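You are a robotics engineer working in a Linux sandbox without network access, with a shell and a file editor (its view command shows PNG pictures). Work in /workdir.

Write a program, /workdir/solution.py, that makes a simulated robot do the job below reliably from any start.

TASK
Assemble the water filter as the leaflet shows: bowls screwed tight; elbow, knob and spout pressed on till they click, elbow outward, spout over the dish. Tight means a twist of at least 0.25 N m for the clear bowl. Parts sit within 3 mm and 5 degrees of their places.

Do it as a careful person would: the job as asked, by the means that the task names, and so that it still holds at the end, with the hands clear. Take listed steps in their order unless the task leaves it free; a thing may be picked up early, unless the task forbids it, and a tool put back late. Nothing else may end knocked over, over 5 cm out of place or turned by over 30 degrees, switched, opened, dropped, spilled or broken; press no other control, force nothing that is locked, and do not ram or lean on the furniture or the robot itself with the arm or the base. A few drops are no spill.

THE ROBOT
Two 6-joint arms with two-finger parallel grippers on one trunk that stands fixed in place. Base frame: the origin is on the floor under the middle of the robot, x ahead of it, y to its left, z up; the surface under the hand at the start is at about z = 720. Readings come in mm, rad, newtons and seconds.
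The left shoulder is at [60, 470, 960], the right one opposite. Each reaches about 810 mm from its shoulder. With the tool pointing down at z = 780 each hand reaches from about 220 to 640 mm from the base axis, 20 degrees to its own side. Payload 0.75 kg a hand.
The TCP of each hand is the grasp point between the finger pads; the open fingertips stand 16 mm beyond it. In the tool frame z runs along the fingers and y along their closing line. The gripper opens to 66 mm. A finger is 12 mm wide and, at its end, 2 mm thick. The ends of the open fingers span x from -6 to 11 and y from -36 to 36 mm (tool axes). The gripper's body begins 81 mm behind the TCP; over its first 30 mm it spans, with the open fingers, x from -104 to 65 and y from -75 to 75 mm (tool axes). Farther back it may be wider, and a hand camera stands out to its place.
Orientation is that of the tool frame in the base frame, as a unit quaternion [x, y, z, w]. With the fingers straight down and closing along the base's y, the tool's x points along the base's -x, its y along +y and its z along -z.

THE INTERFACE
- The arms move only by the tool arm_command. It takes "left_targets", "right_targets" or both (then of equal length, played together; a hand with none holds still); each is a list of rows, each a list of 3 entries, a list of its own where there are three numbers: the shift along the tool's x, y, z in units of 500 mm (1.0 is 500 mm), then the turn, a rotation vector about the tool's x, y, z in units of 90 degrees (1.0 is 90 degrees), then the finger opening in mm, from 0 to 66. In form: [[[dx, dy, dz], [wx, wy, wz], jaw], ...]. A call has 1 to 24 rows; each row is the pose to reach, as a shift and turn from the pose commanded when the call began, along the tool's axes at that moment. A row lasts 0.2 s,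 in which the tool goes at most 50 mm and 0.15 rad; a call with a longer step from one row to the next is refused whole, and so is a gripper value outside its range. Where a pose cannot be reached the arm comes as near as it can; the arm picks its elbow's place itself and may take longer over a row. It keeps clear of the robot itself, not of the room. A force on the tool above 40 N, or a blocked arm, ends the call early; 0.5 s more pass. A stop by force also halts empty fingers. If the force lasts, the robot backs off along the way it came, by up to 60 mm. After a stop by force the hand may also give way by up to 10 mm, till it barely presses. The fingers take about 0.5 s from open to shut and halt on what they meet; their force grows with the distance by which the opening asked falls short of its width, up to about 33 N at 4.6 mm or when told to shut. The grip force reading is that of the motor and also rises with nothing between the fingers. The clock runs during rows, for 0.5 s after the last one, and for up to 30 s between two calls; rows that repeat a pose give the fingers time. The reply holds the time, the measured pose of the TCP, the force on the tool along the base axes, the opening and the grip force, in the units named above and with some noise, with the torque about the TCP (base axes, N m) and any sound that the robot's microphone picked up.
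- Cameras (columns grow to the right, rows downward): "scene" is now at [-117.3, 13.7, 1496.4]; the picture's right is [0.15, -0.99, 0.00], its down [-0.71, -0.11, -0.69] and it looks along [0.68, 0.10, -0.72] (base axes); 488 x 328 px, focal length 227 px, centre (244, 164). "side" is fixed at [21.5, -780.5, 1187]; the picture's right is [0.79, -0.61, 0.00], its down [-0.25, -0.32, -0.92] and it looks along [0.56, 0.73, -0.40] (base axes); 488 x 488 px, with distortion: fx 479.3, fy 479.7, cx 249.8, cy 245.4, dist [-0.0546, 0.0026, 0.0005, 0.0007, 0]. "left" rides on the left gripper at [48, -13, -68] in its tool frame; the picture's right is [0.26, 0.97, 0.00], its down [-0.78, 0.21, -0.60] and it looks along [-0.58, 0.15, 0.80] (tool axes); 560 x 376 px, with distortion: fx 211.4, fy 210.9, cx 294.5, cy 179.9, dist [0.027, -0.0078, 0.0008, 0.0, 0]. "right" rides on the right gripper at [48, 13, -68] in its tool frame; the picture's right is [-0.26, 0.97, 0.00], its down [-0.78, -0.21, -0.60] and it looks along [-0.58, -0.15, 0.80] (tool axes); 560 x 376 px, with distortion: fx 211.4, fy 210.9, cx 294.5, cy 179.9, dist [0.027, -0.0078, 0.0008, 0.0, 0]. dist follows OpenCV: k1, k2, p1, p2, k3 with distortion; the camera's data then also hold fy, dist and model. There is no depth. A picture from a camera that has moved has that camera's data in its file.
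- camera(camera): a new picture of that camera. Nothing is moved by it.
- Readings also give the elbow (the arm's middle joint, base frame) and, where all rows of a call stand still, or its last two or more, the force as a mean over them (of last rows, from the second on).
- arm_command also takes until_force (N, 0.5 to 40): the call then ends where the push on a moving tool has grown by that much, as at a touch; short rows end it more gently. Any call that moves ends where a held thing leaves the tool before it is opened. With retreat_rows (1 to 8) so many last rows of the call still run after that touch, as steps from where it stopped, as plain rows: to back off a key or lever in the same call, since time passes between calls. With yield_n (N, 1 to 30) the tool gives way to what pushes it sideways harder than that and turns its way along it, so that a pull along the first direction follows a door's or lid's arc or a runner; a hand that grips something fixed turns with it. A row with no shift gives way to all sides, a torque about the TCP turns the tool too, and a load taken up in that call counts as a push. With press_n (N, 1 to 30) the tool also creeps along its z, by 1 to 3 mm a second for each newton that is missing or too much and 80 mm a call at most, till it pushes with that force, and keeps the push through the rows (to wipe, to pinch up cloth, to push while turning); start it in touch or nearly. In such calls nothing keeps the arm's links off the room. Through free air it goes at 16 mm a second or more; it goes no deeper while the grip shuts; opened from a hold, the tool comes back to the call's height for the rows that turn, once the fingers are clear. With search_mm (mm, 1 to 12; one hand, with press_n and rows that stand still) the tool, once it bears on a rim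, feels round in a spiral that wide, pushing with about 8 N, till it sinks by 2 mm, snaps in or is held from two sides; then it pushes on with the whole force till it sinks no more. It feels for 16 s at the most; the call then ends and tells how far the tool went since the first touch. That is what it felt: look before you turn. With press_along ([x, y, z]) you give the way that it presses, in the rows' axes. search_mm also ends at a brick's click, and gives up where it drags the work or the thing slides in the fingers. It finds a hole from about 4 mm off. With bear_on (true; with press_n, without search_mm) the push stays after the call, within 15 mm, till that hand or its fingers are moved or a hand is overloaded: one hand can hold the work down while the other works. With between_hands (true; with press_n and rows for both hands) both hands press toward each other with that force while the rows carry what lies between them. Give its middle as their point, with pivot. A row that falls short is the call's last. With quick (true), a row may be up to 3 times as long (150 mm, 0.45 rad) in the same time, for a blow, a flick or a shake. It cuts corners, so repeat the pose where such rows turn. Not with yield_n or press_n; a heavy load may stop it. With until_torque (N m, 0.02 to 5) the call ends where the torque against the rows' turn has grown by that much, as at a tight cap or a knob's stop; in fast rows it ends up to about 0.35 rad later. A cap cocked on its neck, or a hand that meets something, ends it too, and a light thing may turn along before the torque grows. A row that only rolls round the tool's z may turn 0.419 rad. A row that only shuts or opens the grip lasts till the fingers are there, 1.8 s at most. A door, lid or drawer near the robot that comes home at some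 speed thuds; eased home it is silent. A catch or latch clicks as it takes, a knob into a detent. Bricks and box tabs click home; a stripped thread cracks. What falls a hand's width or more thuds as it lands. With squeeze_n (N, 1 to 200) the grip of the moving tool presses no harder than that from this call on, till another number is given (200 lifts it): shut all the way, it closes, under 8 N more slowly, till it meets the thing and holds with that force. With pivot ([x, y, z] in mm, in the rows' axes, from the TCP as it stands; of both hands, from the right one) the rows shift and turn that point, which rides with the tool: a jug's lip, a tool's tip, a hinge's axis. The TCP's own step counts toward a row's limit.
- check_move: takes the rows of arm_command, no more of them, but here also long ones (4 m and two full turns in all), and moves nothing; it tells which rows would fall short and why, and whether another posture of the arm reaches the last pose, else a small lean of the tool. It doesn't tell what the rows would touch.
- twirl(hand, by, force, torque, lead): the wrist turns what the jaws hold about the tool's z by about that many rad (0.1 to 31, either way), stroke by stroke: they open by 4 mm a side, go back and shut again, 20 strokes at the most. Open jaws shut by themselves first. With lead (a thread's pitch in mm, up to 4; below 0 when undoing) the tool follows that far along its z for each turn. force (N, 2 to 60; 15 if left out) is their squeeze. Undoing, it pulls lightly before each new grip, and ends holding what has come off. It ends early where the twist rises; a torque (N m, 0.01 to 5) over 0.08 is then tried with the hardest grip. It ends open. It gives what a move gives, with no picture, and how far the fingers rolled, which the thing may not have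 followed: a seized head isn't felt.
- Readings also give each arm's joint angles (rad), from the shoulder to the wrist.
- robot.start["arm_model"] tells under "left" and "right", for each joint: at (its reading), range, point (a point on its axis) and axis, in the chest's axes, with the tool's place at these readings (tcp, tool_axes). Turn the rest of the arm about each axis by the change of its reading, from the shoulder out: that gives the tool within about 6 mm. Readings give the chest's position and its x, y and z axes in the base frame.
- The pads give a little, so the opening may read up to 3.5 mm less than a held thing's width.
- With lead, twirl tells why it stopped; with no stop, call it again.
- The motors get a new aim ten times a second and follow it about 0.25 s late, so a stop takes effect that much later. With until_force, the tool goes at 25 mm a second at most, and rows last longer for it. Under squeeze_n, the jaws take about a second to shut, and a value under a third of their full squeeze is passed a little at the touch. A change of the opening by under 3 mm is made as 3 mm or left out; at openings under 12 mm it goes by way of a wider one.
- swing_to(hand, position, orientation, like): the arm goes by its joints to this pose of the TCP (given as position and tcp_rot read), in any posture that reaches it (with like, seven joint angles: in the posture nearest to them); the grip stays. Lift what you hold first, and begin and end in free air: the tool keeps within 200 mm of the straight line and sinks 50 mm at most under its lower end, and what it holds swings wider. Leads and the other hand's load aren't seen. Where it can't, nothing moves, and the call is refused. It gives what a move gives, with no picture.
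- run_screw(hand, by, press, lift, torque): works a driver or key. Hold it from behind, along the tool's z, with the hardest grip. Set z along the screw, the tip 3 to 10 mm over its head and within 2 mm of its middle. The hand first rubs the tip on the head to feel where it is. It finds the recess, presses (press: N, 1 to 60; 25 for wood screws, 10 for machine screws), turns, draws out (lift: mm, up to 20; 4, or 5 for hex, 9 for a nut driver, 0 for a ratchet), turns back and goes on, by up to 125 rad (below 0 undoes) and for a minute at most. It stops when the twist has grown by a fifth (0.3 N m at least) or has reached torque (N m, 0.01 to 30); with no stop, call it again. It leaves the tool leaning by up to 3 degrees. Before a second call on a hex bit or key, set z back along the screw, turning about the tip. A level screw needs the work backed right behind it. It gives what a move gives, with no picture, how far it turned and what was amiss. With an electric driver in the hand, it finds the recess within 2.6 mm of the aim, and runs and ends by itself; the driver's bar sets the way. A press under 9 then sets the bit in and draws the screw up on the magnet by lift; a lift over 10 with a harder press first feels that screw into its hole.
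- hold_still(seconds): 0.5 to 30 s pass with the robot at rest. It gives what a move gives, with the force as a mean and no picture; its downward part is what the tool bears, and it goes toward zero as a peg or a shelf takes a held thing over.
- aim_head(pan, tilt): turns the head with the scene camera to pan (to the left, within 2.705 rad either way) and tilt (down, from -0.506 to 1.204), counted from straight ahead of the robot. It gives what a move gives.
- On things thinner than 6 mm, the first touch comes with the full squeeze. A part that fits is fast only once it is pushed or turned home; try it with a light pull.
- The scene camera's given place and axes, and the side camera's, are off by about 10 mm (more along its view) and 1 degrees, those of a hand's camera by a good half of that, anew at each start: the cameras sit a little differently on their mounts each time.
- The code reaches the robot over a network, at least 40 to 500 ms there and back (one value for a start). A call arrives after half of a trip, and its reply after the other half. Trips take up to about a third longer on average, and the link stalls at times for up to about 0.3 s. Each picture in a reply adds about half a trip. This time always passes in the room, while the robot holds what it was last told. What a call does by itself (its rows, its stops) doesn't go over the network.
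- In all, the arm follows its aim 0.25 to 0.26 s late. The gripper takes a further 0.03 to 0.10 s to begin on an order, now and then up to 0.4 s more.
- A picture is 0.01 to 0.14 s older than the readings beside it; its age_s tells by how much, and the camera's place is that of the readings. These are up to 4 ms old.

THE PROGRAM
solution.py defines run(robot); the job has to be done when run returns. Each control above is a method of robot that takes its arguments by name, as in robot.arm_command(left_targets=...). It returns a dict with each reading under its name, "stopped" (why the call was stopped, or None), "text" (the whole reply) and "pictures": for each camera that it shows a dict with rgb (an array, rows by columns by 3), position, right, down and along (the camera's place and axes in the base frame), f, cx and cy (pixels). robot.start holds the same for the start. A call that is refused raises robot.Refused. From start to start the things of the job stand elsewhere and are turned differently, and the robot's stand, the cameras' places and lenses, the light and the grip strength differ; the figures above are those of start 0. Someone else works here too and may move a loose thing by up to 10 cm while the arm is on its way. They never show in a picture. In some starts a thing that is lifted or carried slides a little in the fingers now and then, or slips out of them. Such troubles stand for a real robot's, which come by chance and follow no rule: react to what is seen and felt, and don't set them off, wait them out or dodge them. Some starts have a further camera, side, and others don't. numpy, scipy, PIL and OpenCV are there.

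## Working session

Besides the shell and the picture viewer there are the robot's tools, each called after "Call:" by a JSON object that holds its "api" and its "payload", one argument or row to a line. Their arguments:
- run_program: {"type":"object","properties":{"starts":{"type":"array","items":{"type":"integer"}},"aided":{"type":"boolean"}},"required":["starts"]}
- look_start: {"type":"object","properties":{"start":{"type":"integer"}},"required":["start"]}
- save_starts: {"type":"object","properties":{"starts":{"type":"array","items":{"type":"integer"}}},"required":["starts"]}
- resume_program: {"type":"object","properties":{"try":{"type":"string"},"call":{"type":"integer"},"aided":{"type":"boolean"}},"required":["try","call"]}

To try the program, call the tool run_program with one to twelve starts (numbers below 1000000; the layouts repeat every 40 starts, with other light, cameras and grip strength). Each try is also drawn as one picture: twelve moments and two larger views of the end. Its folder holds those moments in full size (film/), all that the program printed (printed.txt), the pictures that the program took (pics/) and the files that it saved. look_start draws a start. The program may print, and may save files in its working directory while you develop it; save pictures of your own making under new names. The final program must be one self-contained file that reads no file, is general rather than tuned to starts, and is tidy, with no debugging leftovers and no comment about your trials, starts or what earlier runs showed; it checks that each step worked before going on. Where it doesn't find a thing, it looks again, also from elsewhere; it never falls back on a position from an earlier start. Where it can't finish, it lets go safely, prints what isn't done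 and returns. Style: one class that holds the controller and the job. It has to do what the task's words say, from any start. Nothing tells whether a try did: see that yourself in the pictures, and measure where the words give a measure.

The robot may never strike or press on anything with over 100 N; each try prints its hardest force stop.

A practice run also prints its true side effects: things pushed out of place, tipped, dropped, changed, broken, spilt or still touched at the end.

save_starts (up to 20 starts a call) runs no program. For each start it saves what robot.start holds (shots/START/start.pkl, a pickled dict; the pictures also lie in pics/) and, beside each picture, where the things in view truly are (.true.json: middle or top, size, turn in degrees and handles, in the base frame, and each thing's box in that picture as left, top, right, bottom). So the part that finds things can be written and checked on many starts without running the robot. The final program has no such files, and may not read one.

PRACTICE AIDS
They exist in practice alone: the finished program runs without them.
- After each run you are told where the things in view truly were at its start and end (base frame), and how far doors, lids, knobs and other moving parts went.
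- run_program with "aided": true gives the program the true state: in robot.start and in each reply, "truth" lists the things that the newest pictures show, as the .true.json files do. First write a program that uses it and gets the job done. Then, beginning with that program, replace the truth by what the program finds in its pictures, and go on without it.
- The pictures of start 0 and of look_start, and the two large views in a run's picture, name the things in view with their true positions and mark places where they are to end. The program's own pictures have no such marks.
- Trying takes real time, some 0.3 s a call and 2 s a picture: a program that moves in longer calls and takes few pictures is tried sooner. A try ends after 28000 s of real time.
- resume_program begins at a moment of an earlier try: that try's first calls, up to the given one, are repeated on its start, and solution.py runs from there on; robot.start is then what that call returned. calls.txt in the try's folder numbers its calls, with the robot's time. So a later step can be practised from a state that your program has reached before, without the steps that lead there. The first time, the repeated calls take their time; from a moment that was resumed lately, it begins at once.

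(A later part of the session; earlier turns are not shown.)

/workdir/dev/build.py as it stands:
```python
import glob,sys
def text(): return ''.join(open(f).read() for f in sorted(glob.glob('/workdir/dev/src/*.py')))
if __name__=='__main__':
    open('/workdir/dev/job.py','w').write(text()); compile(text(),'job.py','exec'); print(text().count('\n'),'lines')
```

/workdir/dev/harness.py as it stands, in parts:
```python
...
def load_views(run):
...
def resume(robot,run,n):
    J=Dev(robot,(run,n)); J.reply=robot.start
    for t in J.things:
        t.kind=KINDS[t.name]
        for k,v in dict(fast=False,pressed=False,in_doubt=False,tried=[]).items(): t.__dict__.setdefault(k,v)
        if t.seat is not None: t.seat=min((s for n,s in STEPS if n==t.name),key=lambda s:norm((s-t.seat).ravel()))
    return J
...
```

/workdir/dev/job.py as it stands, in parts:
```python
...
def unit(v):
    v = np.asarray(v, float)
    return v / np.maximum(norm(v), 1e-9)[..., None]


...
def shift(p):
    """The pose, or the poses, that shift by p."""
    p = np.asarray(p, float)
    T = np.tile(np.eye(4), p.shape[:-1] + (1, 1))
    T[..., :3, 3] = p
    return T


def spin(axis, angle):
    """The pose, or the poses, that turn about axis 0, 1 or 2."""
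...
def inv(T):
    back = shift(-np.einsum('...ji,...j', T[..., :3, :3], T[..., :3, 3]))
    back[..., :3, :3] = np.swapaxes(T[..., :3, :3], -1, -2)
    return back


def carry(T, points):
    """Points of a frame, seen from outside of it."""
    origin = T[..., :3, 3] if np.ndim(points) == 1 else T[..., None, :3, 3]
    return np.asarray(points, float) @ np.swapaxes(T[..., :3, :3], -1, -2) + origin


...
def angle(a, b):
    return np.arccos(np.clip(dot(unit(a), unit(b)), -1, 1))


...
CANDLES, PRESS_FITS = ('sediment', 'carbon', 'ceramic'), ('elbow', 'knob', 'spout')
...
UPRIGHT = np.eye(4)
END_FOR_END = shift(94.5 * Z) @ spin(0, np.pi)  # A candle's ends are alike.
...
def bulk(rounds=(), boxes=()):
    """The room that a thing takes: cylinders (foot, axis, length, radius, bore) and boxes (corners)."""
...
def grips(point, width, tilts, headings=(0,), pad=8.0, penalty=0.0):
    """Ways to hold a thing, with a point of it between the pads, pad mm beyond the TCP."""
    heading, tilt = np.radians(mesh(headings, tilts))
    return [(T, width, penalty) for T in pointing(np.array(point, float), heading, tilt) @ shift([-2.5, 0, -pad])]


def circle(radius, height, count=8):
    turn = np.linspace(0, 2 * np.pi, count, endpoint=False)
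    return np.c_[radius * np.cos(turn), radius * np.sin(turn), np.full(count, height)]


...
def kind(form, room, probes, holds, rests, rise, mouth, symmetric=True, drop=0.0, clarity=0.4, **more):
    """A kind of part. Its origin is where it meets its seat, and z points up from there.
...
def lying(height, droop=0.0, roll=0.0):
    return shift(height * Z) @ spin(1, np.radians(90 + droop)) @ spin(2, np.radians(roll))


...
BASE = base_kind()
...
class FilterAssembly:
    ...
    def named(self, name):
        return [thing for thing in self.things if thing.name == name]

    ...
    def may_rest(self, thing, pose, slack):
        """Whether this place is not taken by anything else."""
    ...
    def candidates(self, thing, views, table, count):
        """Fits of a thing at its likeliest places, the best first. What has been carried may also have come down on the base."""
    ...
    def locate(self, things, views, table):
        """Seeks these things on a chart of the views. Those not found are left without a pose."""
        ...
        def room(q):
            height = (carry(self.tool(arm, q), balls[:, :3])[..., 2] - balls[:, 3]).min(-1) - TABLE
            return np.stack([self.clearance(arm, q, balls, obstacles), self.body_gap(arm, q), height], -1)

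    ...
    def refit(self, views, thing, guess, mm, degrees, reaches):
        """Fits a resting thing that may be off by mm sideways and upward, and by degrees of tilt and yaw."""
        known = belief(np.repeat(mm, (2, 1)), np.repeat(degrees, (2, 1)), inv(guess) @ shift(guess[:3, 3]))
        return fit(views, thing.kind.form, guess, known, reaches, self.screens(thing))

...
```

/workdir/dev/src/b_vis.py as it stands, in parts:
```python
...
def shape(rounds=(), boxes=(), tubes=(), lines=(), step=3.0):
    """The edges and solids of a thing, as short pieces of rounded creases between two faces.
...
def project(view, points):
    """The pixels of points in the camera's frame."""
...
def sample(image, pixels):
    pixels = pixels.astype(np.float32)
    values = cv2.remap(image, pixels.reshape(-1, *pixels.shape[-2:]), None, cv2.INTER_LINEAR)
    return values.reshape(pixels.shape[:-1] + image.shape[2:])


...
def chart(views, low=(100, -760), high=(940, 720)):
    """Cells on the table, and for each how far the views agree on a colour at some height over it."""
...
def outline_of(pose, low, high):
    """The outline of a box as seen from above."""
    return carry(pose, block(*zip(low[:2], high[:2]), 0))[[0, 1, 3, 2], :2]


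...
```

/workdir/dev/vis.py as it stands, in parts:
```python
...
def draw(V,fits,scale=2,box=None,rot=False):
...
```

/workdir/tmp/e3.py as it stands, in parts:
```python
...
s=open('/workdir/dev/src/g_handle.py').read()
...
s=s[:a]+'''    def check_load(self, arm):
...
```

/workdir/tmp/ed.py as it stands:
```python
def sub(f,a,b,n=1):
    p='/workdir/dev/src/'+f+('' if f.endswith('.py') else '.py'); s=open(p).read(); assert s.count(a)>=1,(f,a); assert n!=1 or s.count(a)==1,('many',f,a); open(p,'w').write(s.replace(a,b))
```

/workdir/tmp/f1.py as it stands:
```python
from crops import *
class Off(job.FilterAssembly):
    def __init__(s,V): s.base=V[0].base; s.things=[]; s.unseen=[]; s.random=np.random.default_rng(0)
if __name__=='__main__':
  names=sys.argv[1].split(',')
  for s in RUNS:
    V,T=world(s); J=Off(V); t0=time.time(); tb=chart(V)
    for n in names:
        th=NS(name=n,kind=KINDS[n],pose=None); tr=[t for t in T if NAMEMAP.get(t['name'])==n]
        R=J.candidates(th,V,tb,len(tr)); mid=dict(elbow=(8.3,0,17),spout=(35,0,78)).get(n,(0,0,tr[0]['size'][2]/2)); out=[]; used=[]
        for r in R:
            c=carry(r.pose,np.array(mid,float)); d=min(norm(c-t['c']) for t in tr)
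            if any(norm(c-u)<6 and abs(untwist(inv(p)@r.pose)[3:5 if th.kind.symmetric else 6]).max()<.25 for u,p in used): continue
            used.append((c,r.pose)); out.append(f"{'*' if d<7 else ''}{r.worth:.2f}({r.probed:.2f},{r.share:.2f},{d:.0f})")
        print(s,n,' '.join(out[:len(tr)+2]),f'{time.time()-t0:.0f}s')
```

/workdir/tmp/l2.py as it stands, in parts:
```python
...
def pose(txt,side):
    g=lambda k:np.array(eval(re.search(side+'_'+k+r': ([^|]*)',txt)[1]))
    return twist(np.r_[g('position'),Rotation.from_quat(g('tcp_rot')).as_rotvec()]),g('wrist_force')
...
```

View /workdir/tmp/s.png

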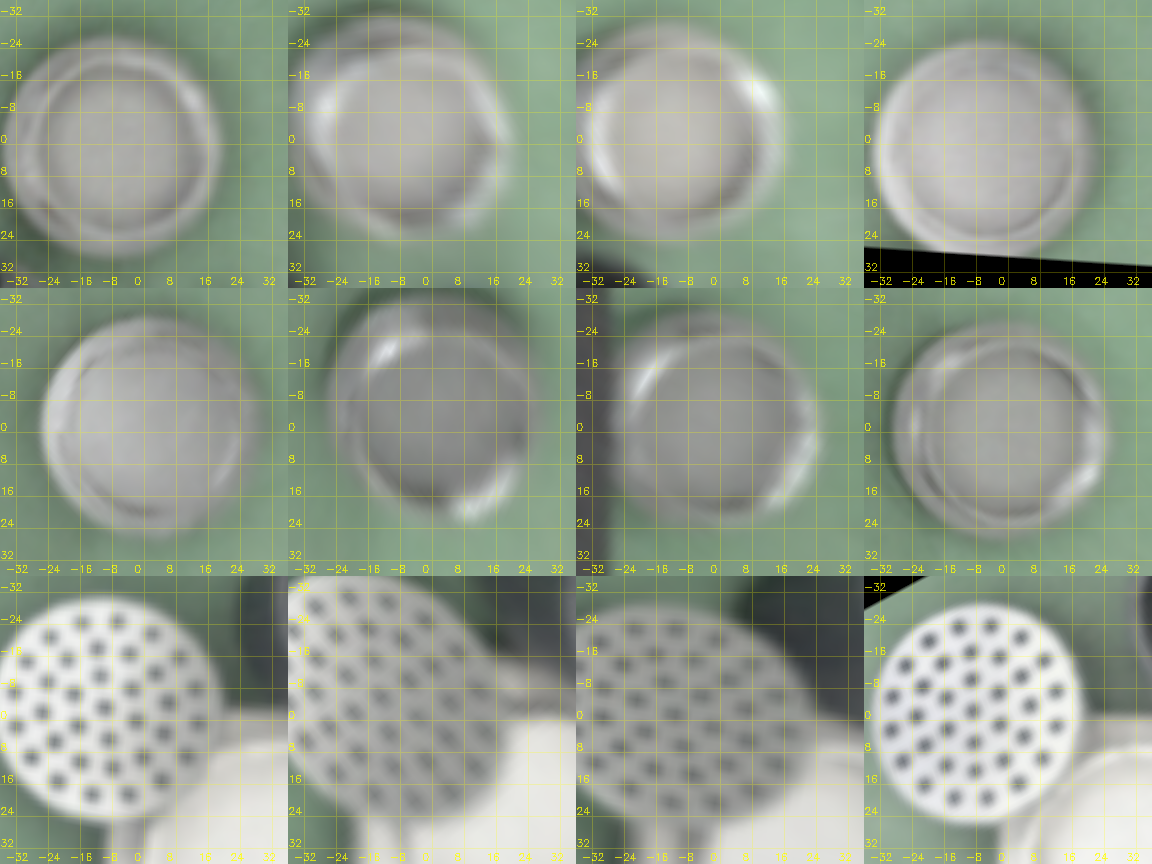

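```bash
cd /workdir && cp -r dev/src dev/src_e12 && cd tmp && cat > e13.py <<'EOF'
from ed import sub
sub('c_models','''MOVABLE = {name''','''SQUAT = ('knob', 'dish', 'grid')  # These stand upright unless they have fallen.
MOVABLE = {name''')
sub('c_models','''END_FOR_END = shift(94.5 * Z) @ spin(0, np.pi)  # A candle's ends are alike.
''','')
sub('c_models','''def ring_kind():''','''def end_for_end(length):
    return shift(length * Z) @ spin(0, np.pi)


def either_way(*angles):
    return [sign * value for sign in (1, -1) for value in angles]


def ring_kind():''')
sub('c_models','''def either_way(*angles):
    return [sign * value for sign in (1, -1) for value in angles]


def spout_kind''','''def spout_kind''')
sub('c_models','''[UPRIGHT, lying(20.5)], 38, 22)''','''[UPRIGHT, lying(20.5)], 38, 22, flip=end_for_end(94.5))''')
sub('c_models','''def knob_kind():
    form = shape([((0, 0, 0), Z, 15, 14, 0, 0.2, 'green', 'sf'), ((0, 0, 15), Z, 6, 13.8, 0, 3.3, 'green', 't')], step=2)
    probes = ('green', 1, circle(8, 18)), ('green', -0.7, circle(24, 18))
    holds = grips((0, 0, 15), 28, range(-70, 71, 10), pad=10)
    return kind(form, bulk([((0, 0, 0), Z, 21, 14, 0)]), probes, holds, [UPRIGHT], 28, 14)
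''','''def squat_kind(form, probes, holds, radius, length, rise, mouth, face, patterned):
    """A short round part. Within the radius face, its patterned end (1 for the top, -1 for the foot) differs from the other.

    If it has fallen upside down, it is stood on its edge and taken anew.
    """
    holds += grips((0, 0, 7), 2 * radius, either_way(*range(115, 150, 5)), pad=12, penalty=1)
    return kind(form, bulk([((0, 0, 0), Z, length, radius, 0)]), probes, holds, [UPRIGHT, lying(radius, -4), end_for_end(length)],
                rise, mouth, flip=end_for_end(length), face=face, patterned=patterned)


def knob_kind():
    form = shape([((0, 0, 0), Z, 15, 14, 0, 0.2, 'green', 'sf'), ((0, 0, 15), Z, 6, 13.8, 0, 3.3, 'green', 't')], step=2)
    probes = ('green', 1, circle(8, 18)), ('green', -0.7, circle(24, 18))
    return squat_kind(form, probes, grips((0, 0, 15), 28, range(-70, 71, 10), pad=10), 14, 21, 28, 14, 7, -1)
''')
sub('c_models','''    holds = grips((0, 0, 16), 56, range(-60, 61, 10), pad=10)
    return kind(form, bulk([((0, 0, 0), Z, 24, 28, 0)]), probes, holds, [UPRIGHT], 22, 6)
''','''    return squat_kind(form, probes, grips((0, 0, 16), 56, range(-60, 61, 10), pad=10), 28, 24, 22, 6, 26, 1)
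''')
sub('c_models','''    form = shape([((0, 0, 5), Z, 9, 28, 0, 0.3, 'table chrome', 't')])''','''    form = shape([((0, 0, 5), Z, 9, 28, 0, 0.3, 'table chrome', 't'), ((0, 0, 5), Z, 8, 27.4, 0, 0, 'chrome', 'f')])''')
sub('c_models','''    holds = grips((0, 0, 10), 56, range(-60, 61, 10), pad=12)
    return kind(form, bulk([((0, 0, 0), Z, 14, 28, 0)]), probes, holds, [UPRIGHT], 22, 5)
''','''    return squat_kind(form, probes, grips((0, 0, 10), 56, range(-60, 61, 10), pad=12), 28, 14, 22, 5, 16, 1)
''')
sub('f_plan','first.pose @ END_FOR_END\n            if','first.pose @ first.kind.flip\n            if')
sub('f_plan','first.pose @ END_FOR_END','first.pose @ first.kind.flip')
sub('f_plan','[UPRIGHT, END_FOR_END]','[UPRIGHT, kind.flip]')
sub('f_plan',"kind.rests[:2 if thing.name == 'spout' else 3]","kind.rests[:3 if thing.name == 'elbow' else 2]")
sub('f_plan',"if upright or abs(thing.pose[2, 2]) < 0.5 and","if upright or thing.pose[2, 2] < 0.5 and")
sub('f_plan','''        Away from its ends it stays above the loose parts, since any of them may have been moved.
        """
''','''        Away from its ends it stays above the loose parts, since any of them may have been moved.
        """
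        tall = any(thing.name in CANDLES + ('bowl',) and thing.seat is None for thing in self.things)
        margins = np.array([18, 18, 55 if arm.load and not tall else 110])
''')
sub('f_plan','.min(-2), [18, 18, 110]))','.min(-2), margins))')
sub('f_plan','nodes[(room(nodes) > [20, 20, 115]).all(1)]','nodes[(room(nodes) > 1.1 * margins).all(1)]')
sub('e_find','''        levels = [(0, self.table)]
        if thing.tried and thing.name in MOVABLE:
            levels += [(high[2], outline_of(self.base, low, high)) for low, high in BASE.room.boxes]
        for rest, (level, outline) in product(kind.rests, levels):
            step = 360 if kind.symmetric and rest[2, 2] > 0.99 else''','''        rests, levels = kind.rests[:1] if thing.name in SQUAT else kind.rests, [(0, self.table)]
        leeway = dict(spout=6, elbow=5, ring=4).get(thing.name, 1.5)
        if thing.tried and thing.name in MOVABLE:
            levels += [(high[2], outline_of(self.base, low, high)) for low, high in BASE.room.boxes]
            rests, leeway = kind.rests, max(leeway, 5 * (thing.name in SQUAT))
        for rest, (level, outline) in product(rests, levels):
            step = 360 if kind.symmetric and abs(rest[2, 2]) > 0.99 else''')
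sub('e_find','''            leeway = dict(spout=6, elbow=5, ring=4).get(thing.name, 1.5)
            result''','''            result''')
sub('b_vis','''def finger_lines(width, depth):''','''def wrong_way_up(view, kind, pose):
    """Whether the end of a squat part that faces the camera is plain where it should be patterned, or the reverse."""
    facing = unit(carry(inv(pose), view.pose[:3, 3]) - kind.middle)[2]
    disc = np.concatenate([circle(share * kind.face, kind.flip[2, 3] * (facing > 0), 24) for share in np.linspace(0.2, 1, 5)])
    pixels = project(view, carry(inv(view.pose) @ pose, disc))
    shades = sample(view.rgb, pixels)[sample(view.free, pixels) > 0].mean(-1)
    if abs(facing) < 0.35 or len(shades) < 60:
        return False
    dark, light = np.percentile(shades, (8, 88))
    return (dark < 0.72 * light) != (facing * kind.patterned > 0)


def finger_lines(width, depth):''')
sub('g_handle','''            thing.pose = result.pose
            if back:
''','''            thing.pose = result.pose
            if back:
''')
EOF
python3 e13.py && cd .. && python3 dev/build.py && cat tmp/f2.py | head -30
```

```text
2134 lines
from f1 import *
from multiprocessing import Pool
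def one(s):
    V,T=world(s); J=Off(V); t0=time.time(); tb=chart(V); J.table=table_top(tb); log={}
    J.note=lambda *w,**k: log.setdefault(w[1],[]).append(w[2:5])
    J.things=[NS(name=n,kind=KINDS[n],pose=None,done=False) for n in list(KINDS)+['ring','bowl']*2]
    J.locate(J.things,V,tb); out=f'{s} {time.time()-t0:.0f}s table {np.r_[J.table.min(0),J.table.max(0)]-np.tile(J.base[:2,3],2)}'
    for th in J.things:
        n=th.name
        if th.pose is None: out+=f' | {n} MISSING'; continue
        w=log[n].pop(0); tr=[t for t in T if NAMEMAP.get(t['name'],t['name'])==n]
        if not tr: out+=f' | {n} {w[2]:.2f} {untwist(inv(J.base)@th.pose)[[0,1,2,5]]*[1,1,1,57]}'; continue
        mid=dict(elbow=(8.3,0,17),spout=(35,0,78),leaflet=(25,0,162)).get(n,(0,0,tr[0]['size'][2]/2)); d=min((carry(th.pose,np.array(mid,float))-t['c'] for t in tr),key=norm)
        if norm(d)>5 or w[0]<0.9 or n=='leaflet': out+=f' | {n} {w[0]:.2f},{w[1]:.2f},{w[2]:.2f} {d.round()}'
    pickle.dump(([(t.name,t.pose) for t in J.things],J.table),open(f'/workdir/tmp/found{s}.pkl','wb'))
    return out
if __name__=='__main__':
    np.set_printoptions(precision=0)
    for o in Pool(2).imap(one,[int(a) for a in sys.argv[1:]] or RUNS): print(o)
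```

```bash
cd /workdir && cat > tmp/fo.py <<'EOF'
import sys,re; sys.path.insert(0,'/workdir/dev')
from harness import *
FULL=dict(knob='green knob',dish='drip dish',grid='drip grid')
class R: start={}; Refused=Exception
ims=[]
for k in (240,243,248,251,253,256,264,275):
    run=f'063_start{k}'
    for n,name in re.findall(r'#(\d+) checkpoint flipped (\w+)',open(f'/workdir/runs/{run}/log.txt').read()):
        if len(sys.argv)>1 and name not in sys.argv[1:]: continue
        J=resume(R,run,int(n)); J.note=lambda *a,**k:None
        V=[v for v in load_views(run) if v.tag==name]; tr=[x for v in V for x in v.truth if x['name']==FULL[name]][0]
        t=J.named(name)[0]; place=np.array(tr['centre'][:2]); t0=time.time(); tb=chart(V,place-240,place+240); t.pose=None
        C=J.candidates(t,V,tb,1); J.locate([t],V,tb)
        print(k,name,'true',tr['centre'],tr['tilt'],f'{time.time()-t0:.1f}s','FOUND' if t.pose is not None else 'NONE')
        for c in C[:4]:
            print('    ',f'{c.worth:.2f} {c.share:.2f} {c.count}',carry(c.pose,t.kind.middle)-tr['centre'],np.degrees(angle(c.pose[:3,2],Z)).round(),c.pose[:2,2],[int(wrong_way_up(v,t.kind,c.pose)) for v in V],J.may_rest(t,c.pose,5))
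EOF
python3 tmp/fo.py
```

```text
240 knob true [685.0, -5.0, 731.0] 180 1.0s FOUND
     1.18 0.89 142 [-5.56 -2.6  -0.19] 2.0 [-0.04  0.  ] [1, 1, 1, 1] True
     1.04 0.72 128 [-7.31 -3.65  0.6 ] 87.0 [-0.93 -0.38] [1, 0, 0, 1] True
     0.94 0.64 116 [-8.68 -2.17  2.64] 86.0 [ 0.98 -0.21] [1, 1, 1, 0] True
     0.94 0.63 117 [-8.54 -2.16  2.34] 86.0 [ 1.   -0.02] [1, 1, 1, 0] True
240 dish true [549.0, -246.0, 738.0] 13 1.1s FOUND
     0.83 0.54 267 [-7.15 -1.4  -5.75] 7.0 [-0.02 -0.12] [0, 0, 0, 0] True
     0.75 0.51 188 [-7.39 -0.41 -7.1 ] 175.0 [0.06 0.05] [1, 1, 1, 1] True
     0.50 0.27 125 [-14.54  -1.5   -0.51] 87.0 [-0.95 -0.32] [0, 0, 0, 0] True
     0.46 0.24 113 [-12.99  -1.46  11.14] 81.0 [-0.66 -0.74] [0, 0, 0, 0] True
240 grid true [484.0, -222.0, 733.0] 16 1.6s FOUND
     1.09 0.82 190 [-7.42 -0.83 -3.47] 15.0 [-0.22 -0.15] [0, 1, 1, 0] True
     0.80 0.54 121 [-7.09 -1.38  5.28] 176.0 [0.02 0.06] [1, 0, 0, 1] True
     0.69 0.47 145 [-17.54 -13.89  19.47] 80.0 [-0.35 -0.92] [0, 0, 0, 0] True
     0.67 0.45 120 [-19.11  -7.91  16.46] 86.0 [-0.93 -0.35] [0, 0, 1, 0] True
243 knob true [513.0, 39.0, 733.0] 88 1.3s FOUND
     1.10 0.82 151 [ 0.78 -4.68 -1.26] 87.0 [ 0.29 -0.96] [1, 0, 0, 0] True
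     1.02 0.72 115 [ 1.07 -5.44 -1.58] 2.0 [ 0.03 -0.01] [0, 0, 0, 0] True
     1.02 0.78 175 [ 1.04 -5.28 -3.89] 178.0 [-0.02 -0.02] [1, 1, 1, 1] True
     0.89 0.59 118 [ 2.27 -6.01 -3.32] 86.0 [-0.16 -0.98] [0, 0, 0, 0] True
243 grid true [380.0, -157.0, 758.0] 24 1.7s NONE
     0.69 0.50 113 [184.86 216.6   -7.69] 86.0 [-0.99 -0.07] [1, 1, 1, 0] False
     0.68 0.51 44 [ 60.97 213.41  -4.17] 179.0 [-0.01  0.01] [1, 0, 1, 1] True
     0.65 0.46 106 [ 0.34 -0.62 -3.74] 178.0 [0.03 0.02] [1, 1, 1, 1] True
     0.65 0.50 51 [ 52.75 -91.49 -26.1 ] 177.0 [-0.05  0.  ] [0, 1, 0, 0] True
248 knob true [483.0, -335.0, 731.0] 180 1.1s FOUND
     1.22 0.95 178 [ 2.37  0.41 -0.95] 1.0 [-0.01 -0.02] [1, 1, 1, 1] True
     1.21 0.96 208 [ 2.45  0.51 -2.44] 179.0 [-0.01  0.  ] [0, 0, 0, 0] True
     0.95 0.68 132 [ 3.55  0.33 -2.34] 86.0 [ 0.92 -0.38] [0, 0, 1, 1] True
     0.90 0.63 125 [ 1.82 -0.15 -0.35] 86.0 [0.89 0.45] [0, 0, 0, 1] True
248 dish true [586.0, -254.0, 738.0] 13 1.8s FOUND
     0.95 0.69 350 [ 0.78  2.64 -0.68] 16.0 [0.28 0.01] [0, 0, 0, 0] True
     0.70 0.48 162 [ 0.8   2.65 -6.6 ] 179.0 [ 0.01 -0.01] [1, 1, 1, 1] True
     0.51 0.34 105 [0.28 2.4  5.72] 88.0 [ 1.   -0.07] [1, 1, 1, 0] True
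     0.46 0.24 100 [-5.71  0.3  11.47] 83.0 [-0.67 -0.73] [0, 0, 0, 0] True
248 grid true [525.0, -232.0, 738.0] 180 1.6s NONE
     0.65 0.47 77 [ 7.99 -8.27 -1.06] 178.0 [-0.02  0.02] [0, 0, 0, 0] True
     0.64 0.45 125 [128.97   9.26  10.43] 85.0 [-0.98 -0.18] [1, 1, 1, 1] False
     0.62 0.51 26 [ 16.36 209.33  12.26] 178.0 [-0.04 -0.01] [0, 1, 1, 1] False
     0.58 0.38 85 [-5.39 -7.09  5.79] 178.0 [ 0.04 -0.  ] [0, 0, 0, 0] True
251 knob true [542.0, -131.0, 733.0] 88 1.5s FOUND
     0.75 0.48 92 [-3.2   1.7  -7.14] 175.0 [ 0.04 -0.07] [1, 1, 1, 1] True
     0.72 0.40 45 [-2.44  0.84 -3.35] 1.0 [0.01 0.  ] [0, 0, 0, 1] True
     0.70 0.43 61 [-3.68  0.5  -0.84] 87.0 [ 0.96 -0.29] [0, 0, 0, 0] True
     0.70 0.43 81 [-1.91  4.72 -1.92] 93.0 [-0.71 -0.7 ] [1, 1, 0, 0] True
251 dish true [556.0, -172.0, 748.0] 90 1.2s FOUND
     0.89 0.74 232 [-4.07  0.67 -2.27] 91.0 [0.77 0.64] [1, 1, 1, 0] True
     0.86 0.74 231 [-4.06  0.67 -2.21] 91.0 [0.77 0.64] [1, 1, 1, 0] True
     0.85 0.70 336 [-4.71  0.11 -0.82] 89.0 [-0.77 -0.64] [0, 0, 0, 0] True
     0.83 0.69 334 [-4.7   0.12 -0.87] 89.0 [-0.77 -0.64] [0, 0, 0, 0] True
251 grid true [599.0, -227.0, 727.0] 180 1.2s FOUND
     1.13 0.79 191 [-5.46  1.18 -6.53] 1.0 [-0.   -0.03] [1, 1, 1, 1] True
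     0.91 0.58 128 [-6.51  1.22  1.37] 176.0 [ 0.01 -0.06] [0, 0, 1, 0] True
     0.71 0.60 25 [-137.94  219.52   48.73] 86.0 [ 0.97 -0.22] [0, 0, 0, 0] True
     0.69 0.53 37 [-124.64  233.41   46.33] 86.0 [ 0.2  -0.98] [0, 0, 0, 0] True
253 knob true [359.0, -61.0, 733.0] 89 1.0s FOUND
     0.92 0.60 129 [ 3.3   0.24 -4.44] 179.0 [-0.    0.02] [0, 1, 1, 1] True
     0.84 0.49 69 [ 3.29  0.01 -1.6 ] 0.0 [0.01 0.  ] [1, 0, 0, 0] True
     0.76 0.43 70 [1.35 1.35 0.35] 89.0 [ 1.   -0.07] [0, 0, 0, 0] True
     0.74 0.41 72 [ 3.36 -0.5  -0.56] 81.0 [0.37 0.92] [0, 0, 0, 0] True
253 grid true [286.0, -181.0, 727.0] 180 1.6s FOUND
     1.05 0.75 169 [ 2.63  0.72 -7.79] 1.0 [-0.   -0.01] [1, 1, 1, 1] True
     0.82 0.73 43 [157.59 207.76  24.75] 179.0 [-0.02 -0.  ] [1, 1, 1, 1] False
     0.68 0.46 100 [117.9  -15.59  20.24] 85.0 [-0.89 -0.45] [1, 1, 1, 1] True
     0.66 0.36 71 [ 2.25  1.21 -1.73] 177.0 [ 0.01 -0.04] [0, 0, 0, 0] True
256 knob true [306.0, -80.0, 731.0] 180 1.0s FOUND
     1.24 0.97 182 [-3.3 -1.3  0.2] 3.0 [ 0.02 -0.04] [1, 1, 1, 1] True
     1.11 0.88 192 [-3.48 -1.26 -1.09] 178.0 [-0.03  0.02] [0, 0, 0, 0] True
     0.90 0.63 126 [-3.31 -0.86 -0.56] 83.0 [0.22 0.97] [0, 1, 1, 0] True
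     0.89 0.61 119 [-3.11 -1.35 -0.23] 85.0 [0.79 0.61] [0, 1, 1, 0] True
264 knob true [420.0, -359.0, 733.0] 88 1.0s FOUND
     1.19 0.92 173 [-6.69 -3.93 -1.06] 87.0 [0.89 0.46] [0, 0, 0, 0] True
     0.93 0.62 102 [-5.65 -4.04 -1.36] 2.0 [-0.02  0.02] [0, 0, 0, 0] True
     0.91 0.65 145 [-6.81 -4.2  -3.1 ] 178.0 [ 0.03 -0.01] [1, 1, 1, 1] True
     0.81 0.54 102 [-5.77 -3.12 -1.47] 86.0 [ 0.99 -0.13] [0, 0, 1, 0] True
275 knob true [604.0, -137.0, 733.0] 88 1.0s FOUND
     1.03 0.76 159 [ 4.66  1.76 -1.09] 93.0 [ 0.95 -0.3 ] [1, 1, 1, 0] True
     0.98 0.71 143 [3.5  1.82 0.05] 90.0 [ 0.99 -0.11] [1, 1, 1, 0] True
     0.97 0.67 132 [ 4.28  1.34 -2.14] 92.0 [-0.38 -0.92] [0, 0, 0, 0] True
     0.93 0.69 160 [ 5.07  1.06 -4.11] 179.0 [ 0.   -0.02] [1, 1, 1, 1] True
```

```bash
cd /workdir && cd tmp && python3 -c "
from ed import sub
sub('c_models',\"'table chrome', 't')\",\"'grey chrome', 't')\")" && cd .. && python3 dev/build.py && cat > tmp/fo2.py <<'EOF'
import sys,re; sys.path.insert(0,'/workdir/dev')
from harness import *
FULL=dict(knob='green knob',dish='drip dish',grid='drip grid')
class R: start={}; Refused=Exception
ims=[]
for a in sys.argv[1:]:
    k,name,i=a.split(':'); run=f'063_start{k}'
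    n=[n for n,nm in re.findall(r'#(\d+) checkpoint flipped (\w+)',open(f'/workdir/runs/{run}/log.txt').read()) if nm==name][0]
    J=resume(R,run,int(n)); J.note=lambda *a,**k:None
    V=[v for v in load_views(run) if v.tag==name]; tr=[x for v in V for x in v.truth if x['name']==FULL[name]][0]
    t=J.named(name)[0]; place=np.array(tr['centre'][:2]); tb=chart(V,place-240,place+240); t.pose=None
    C=J.candidates(t,V,tb,1); c=C[int(i)]; print(a,c.share,c.worth,c.pose[:3,2])
    for v in V:
        r=32 if name=='knob' else 50
        res=J.refit([v],t,c.pose,(0.01,0.01),(0.01,0.01),(2,))
        p=project(v,carry(inv(v.pose),carry(c.pose,t.kind.middle)))
        im=draw(v,[res],5,(p[0]-r,p[1]-r,2*r,2*r))[::-1,::-1]; ims.append(cv2.resize(im,(290,290)))
cv2.imwrite('/workdir/tmp/s.png',np.vstack([np.hstack(ims[i:i+4]) for i in range(0,len(ims),4)])[...,::-1])
EOF
python3 tmp/fo2.py 251:knob:2 253:knob:2 275:knob:0 251:grid:1; python3 tmp/fo.py grid
```

```text
2134 lines
251:knob:2 0.42657342657342656 0.702112710174126 [ 0.96 -0.29  0.05]
253:knob:2 0.43478260869565216 0.7571545161984183 [ 1.   -0.07  0.02]
275:knob:0 0.7607655502392344 1.0342614906174796 [ 0.95 -0.3  -0.05]
251:grid:1 0.7782805429864253 1.0936768656059845 [-0.16 -0.05 -0.99]
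240 grid true [484.0, -222.0, 733.0] 16 1.7s FOUND
     1.10 0.86 190 [-7.52 -1.62  4.83] 172.0 [0.08 0.12] [1, 0, 0, 1] True
     1.09 0.82 190 [-7.42 -0.83 -3.47] 15.0 [-0.22 -0.15] [0, 1, 1, 0] True
     0.69 0.47 145 [-17.54 -13.89  19.47] 80.0 [-0.35 -0.92] [0, 0, 0, 0] True
     0.66 0.43 117 [-20.1   -7.99  17.36] 86.0 [-0.95 -0.31] [0, 0, 1, 0] True
243 grid true [380.0, -157.0, 758.0] 24 1.7s FOUND
     0.86 0.67 155 [-1.79 -3.29  3.27] 173.0 [ 0.06 -0.11] [1, 1, 0, 1] True
     0.77 0.63 49 [ 61.28 212.8   -4.51] 179.0 [-0.02  0.01] [1, 0, 1, 1] True
     0.69 0.50 113 [184.86 216.6   -7.69] 86.0 [-0.99 -0.07] [1, 1, 1, 0] False
     0.69 0.55 57 [ 52.78 -91.64 -26.55] 177.0 [-0.04  0.01] [0, 1, 0, 0] True
248 grid true [525.0, -232.0, 738.0] 180 1.7s FOUND
     0.68 0.53 54 [ 12.92 -10.81  -6.83] 176.0 [-0.06 -0.01] [0, 0, 0, 1] True
     0.68 0.50 87 [115.63 222.5    9.91] 79.0 [ 0.98 -0.02] [0, 0, 0, 0] False
     0.64 0.47 61 [ -7.2  -11.19  -3.02] 178.0 [0.02 0.03] [0, 1, 0, 0] True
     0.64 0.45 125 [128.97   9.26  10.43] 85.0 [-0.98 -0.18] [1, 1, 1, 1] False
251 grid true [599.0, -227.0, 727.0] 180 1.3s FOUND
     1.13 0.79 191 [-5.46  1.18 -6.53] 1.0 [-0.   -0.03] [1, 1, 1, 1] True
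     1.09 0.78 172 [-5.1   1.19  3.68] 171.0 [-0.16 -0.05] [0, 1, 1, 0] True
     0.71 0.60 25 [-137.94  219.52   48.73] 86.0 [ 0.97 -0.22] [0, 0, 0, 0] True
     0.69 0.53 37 [-124.64  233.41   46.33] 86.0 [ 0.2  -0.98] [0, 0, 0, 0] True
253 grid true [286.0, -181.0, 727.0] 180 1.7s FOUND
     1.05 0.75 169 [ 2.63  0.72 -7.79] 1.0 [-0.   -0.01] [1, 1, 1, 1] True
     1.00 0.73 142 [2.92 0.95 3.39] 174.0 [-0.09 -0.05] [0, 0, 0, 0] True
     0.82 0.73 43 [157.59 207.7   24.77] 179.0 [-0.02 -0.  ] [1, 1, 1, 1] False
     0.68 0.46 100 [117.9  -15.59  20.24] 85.0 [-0.89 -0.45] [1, 1, 1, 1] True
```

View /workdir/tmp/s.png

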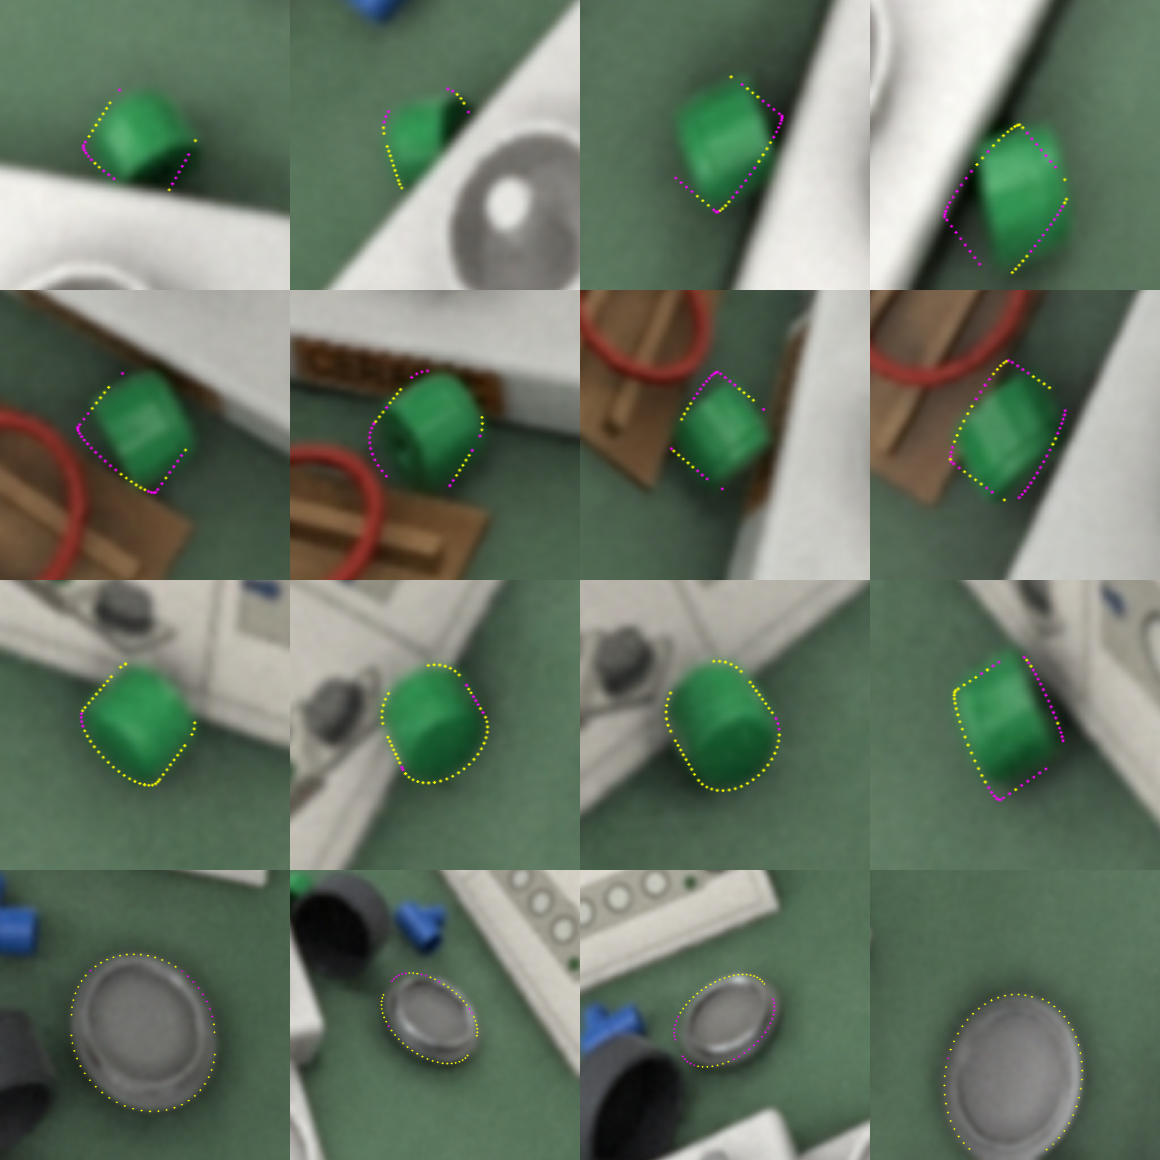

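```bash
cd /workdir && cd tmp && cat > e14.py <<'EOF'
from ed import sub
sub('c_models',"""[((0, 0, 5), Z, 9, 28, 0, 0.3, 'grey chrome', 't'), ((0, 0, 5), Z, 8, 27.4, 0, 0, 'chrome', 'f')])""",
"""[((0, 0, 5), Z, 9, 28, 0, 0.3, 'table chrome', 'ft'), ((0, 0, 5), Z, 9, 29, 0, 0, 'table', '')])""")
sub('c_models',"((0, 0, 15), Z, 6, 13.8, 0, 3.3, 'green', 't')","((0, 0, 15), Z, 6, 13.8, 13.79, 3.3, 'green', 't')")
sub('e_find',"""            rests, leeway = kind.rests, max(leeway, 5 * (thing.name in SQUAT))
""","""            if thing.name in SQUAT:
                rests, leeway, count = kind.rests, 5, 3
""")
EOF
python3 e14.py; cd ..; python3 dev/build.py; python3 tmp/fo.py | awk '/true/{c=0} c++<3'; python3 tmp/fo2.py 251:knob:0 253:knob:0 275:knob:0 251:grid:1
```

```text
2135 lines
240 knob true [685.0, -5.0, 731.0] 180 1.3s FOUND
     1.24 0.92 219 [-5.54 -2.59  0.37] 1.0 [-0.02  0.  ] [1, 1, 1, 1] True
     1.01 0.71 169 [-6.93 -3.29  1.97] 90.0 [0.76 0.65] [0, 0, 0, 0] True
240 dish true [549.0, -246.0, 738.0] 13 1.8s FOUND
     0.83 0.54 267 [-7.15 -1.4  -5.75] 7.0 [-0.02 -0.12] [0, 0, 0, 0] True
     0.75 0.51 188 [-7.39 -0.41 -7.1 ] 175.0 [0.06 0.05] [1, 1, 1, 1] True
240 grid true [484.0, -222.0, 733.0] 16 2.9s FOUND
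     1.14 0.87 179 [-7.62 -0.77 -4.69] 14.0 [-0.18 -0.17] [0, 1, 1, 0] True
     1.07 0.83 173 [-8.54 -1.63 -0.25] 166.0 [0.17 0.17] [1, 0, 0, 1] True
243 knob true [513.0, 39.0, 733.0] 88 1.5s FOUND
     1.14 0.84 196 [ 0.77 -4.87 -1.22] 89.0 [ 0.29 -0.96] [1, 0, 0, 0] True
     1.05 0.74 168 [ 0.83 -5.21 -1.68] 1.0 [0.02 0.01] [0, 0, 0, 0] True
243 grid true [380.0, -157.0, 758.0] 24 3.1s FOUND
     0.95 0.78 175 [-1.6  -3.22 -3.21] 173.0 [ 0.12 -0.01] [1, 1, 1, 1] True
     0.90 0.75 170 [-1.03 -3.48 -8.09] 7.0 [-0.12  0.02] [0, 0, 0, 0] False
248 knob true [483.0, -335.0, 731.0] 180 1.3s FOUND
     1.24 0.95 227 [ 2.38  0.52 -0.78] 1.0 [-0.01 -0.02] [1, 1, 1, 1] True
     1.23 0.97 233 [ 2.46  0.6  -3.17] 179.0 [-0.    0.01] [0, 0, 0, 0] True
248 dish true [586.0, -254.0, 738.0] 13 2.9s FOUND
     0.95 0.69 350 [ 0.78  2.64 -0.68] 16.0 [0.28 0.01] [0, 0, 0, 0] True
     0.70 0.48 162 [ 0.8   2.65 -6.6 ] 179.0 [ 0.01 -0.01] [1, 1, 1, 1] True
248 grid true [525.0, -232.0, 738.0] 180 2.8s FOUND
     0.81 0.96 24 [ -9.01 -10.81 -17.63] 2.0 [-0.01 -0.04] [0, 0, 0, 1] True
     0.71 0.55 102 [116.61 213.08  11.95] 81.0 [0.99 0.03] [0, 0, 0, 0] False
251 knob true [542.0, -131.0, 733.0] 88 1.8s FOUND
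     0.93 0.69 123 [-5.2   0.83 -2.59] 87.0 [0.68 0.73] [0, 0, 0, 0] True
     0.81 0.48 89 [-3.18  1.84 -4.73] 5.0 [-0.05  0.06] [0, 0, 0, 0] True
251 dish true [556.0, -172.0, 748.0] 90 1.6s FOUND
     0.89 0.74 232 [-4.07  0.67 -2.27] 91.0 [0.77 0.64] [1, 1, 1, 0] True
     0.86 0.74 231 [-4.06  0.67 -2.21] 91.0 [0.77 0.64] [1, 1, 1, 0] True
251 grid true [599.0, -227.0, 727.0] 180 2.2s FOUND
     1.12 0.79 165 [-5.46  1.2  -6.6 ] 2.0 [ 0.   -0.03] [1, 1, 1, 1] True
     1.11 0.80 167 [-5.49  1.05 -1.59] 178.0 [-0.    0.03] [0, 0, 0, 0] True
253 knob true [359.0, -61.0, 733.0] 89 1.2s FOUND
     1.10 0.82 181 [2.81 0.47 0.02] 88.0 [ 0.88 -0.47] [0, 0, 0, 0] True
     0.95 0.59 123 [ 2.84  0.15 -1.87] 0.0 [-0.01  0.  ] [1, 0, 0, 0] True
253 grid true [286.0, -181.0, 727.0] 180 3.0s FOUND
     1.08 0.82 157 [ 2.62  0.66 -3.02] 180.0 [-0.  0.] [0, 0, 0, 0] True
     1.08 0.79 148 [ 2.63  0.69 -7.89] 0.0 [-0.   -0.01] [1, 1, 1, 1] True
256 knob true [306.0, -80.0, 731.0] 180 1.3s FOUND
     1.26 0.97 230 [-3.24 -1.27  0.78] 3.0 [ 0.03 -0.04] [1, 1, 1, 1] True
     1.18 0.96 230 [-3.33 -1.04 -1.79] 177.0 [-0.02  0.04] [0, 0, 0, 0] True
264 knob true [420.0, -359.0, 733.0] 88 1.3s FOUND
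     1.21 0.93 220 [-6.62 -3.86 -1.03] 88.0 [0.89 0.46] [0, 0, 0, 0] True
     1.19 0.93 221 [-6.64 -3.84 -1.03] 88.0 [0.88 0.47] [0, 0, 0, 0] True
275 knob true [604.0, -137.0, 733.0] 88 1.2s FOUND
     1.06 0.79 188 [ 4.74  1.83 -1.38] 92.0 [ 0.95 -0.3 ] [1, 1, 1, 0] True
     1.04 0.77 183 [3.6  2.05 0.06] 92.0 [ 0.99 -0.13] [1, 1, 1, 0] True
251:knob:0 0.6949152542372882 0.9268063604831696 [0.68 0.73 0.06]
253:knob:0 0.8153153153153153 1.0981978957663106 [ 0.88 -0.47  0.03]
275:knob:0 0.7866108786610879 1.0645975423610117 [ 0.95 -0.3  -0.03]
251:grid:1 0.7990430622009569 1.1103990205696652 [-0.    0.03 -1.  ]
```

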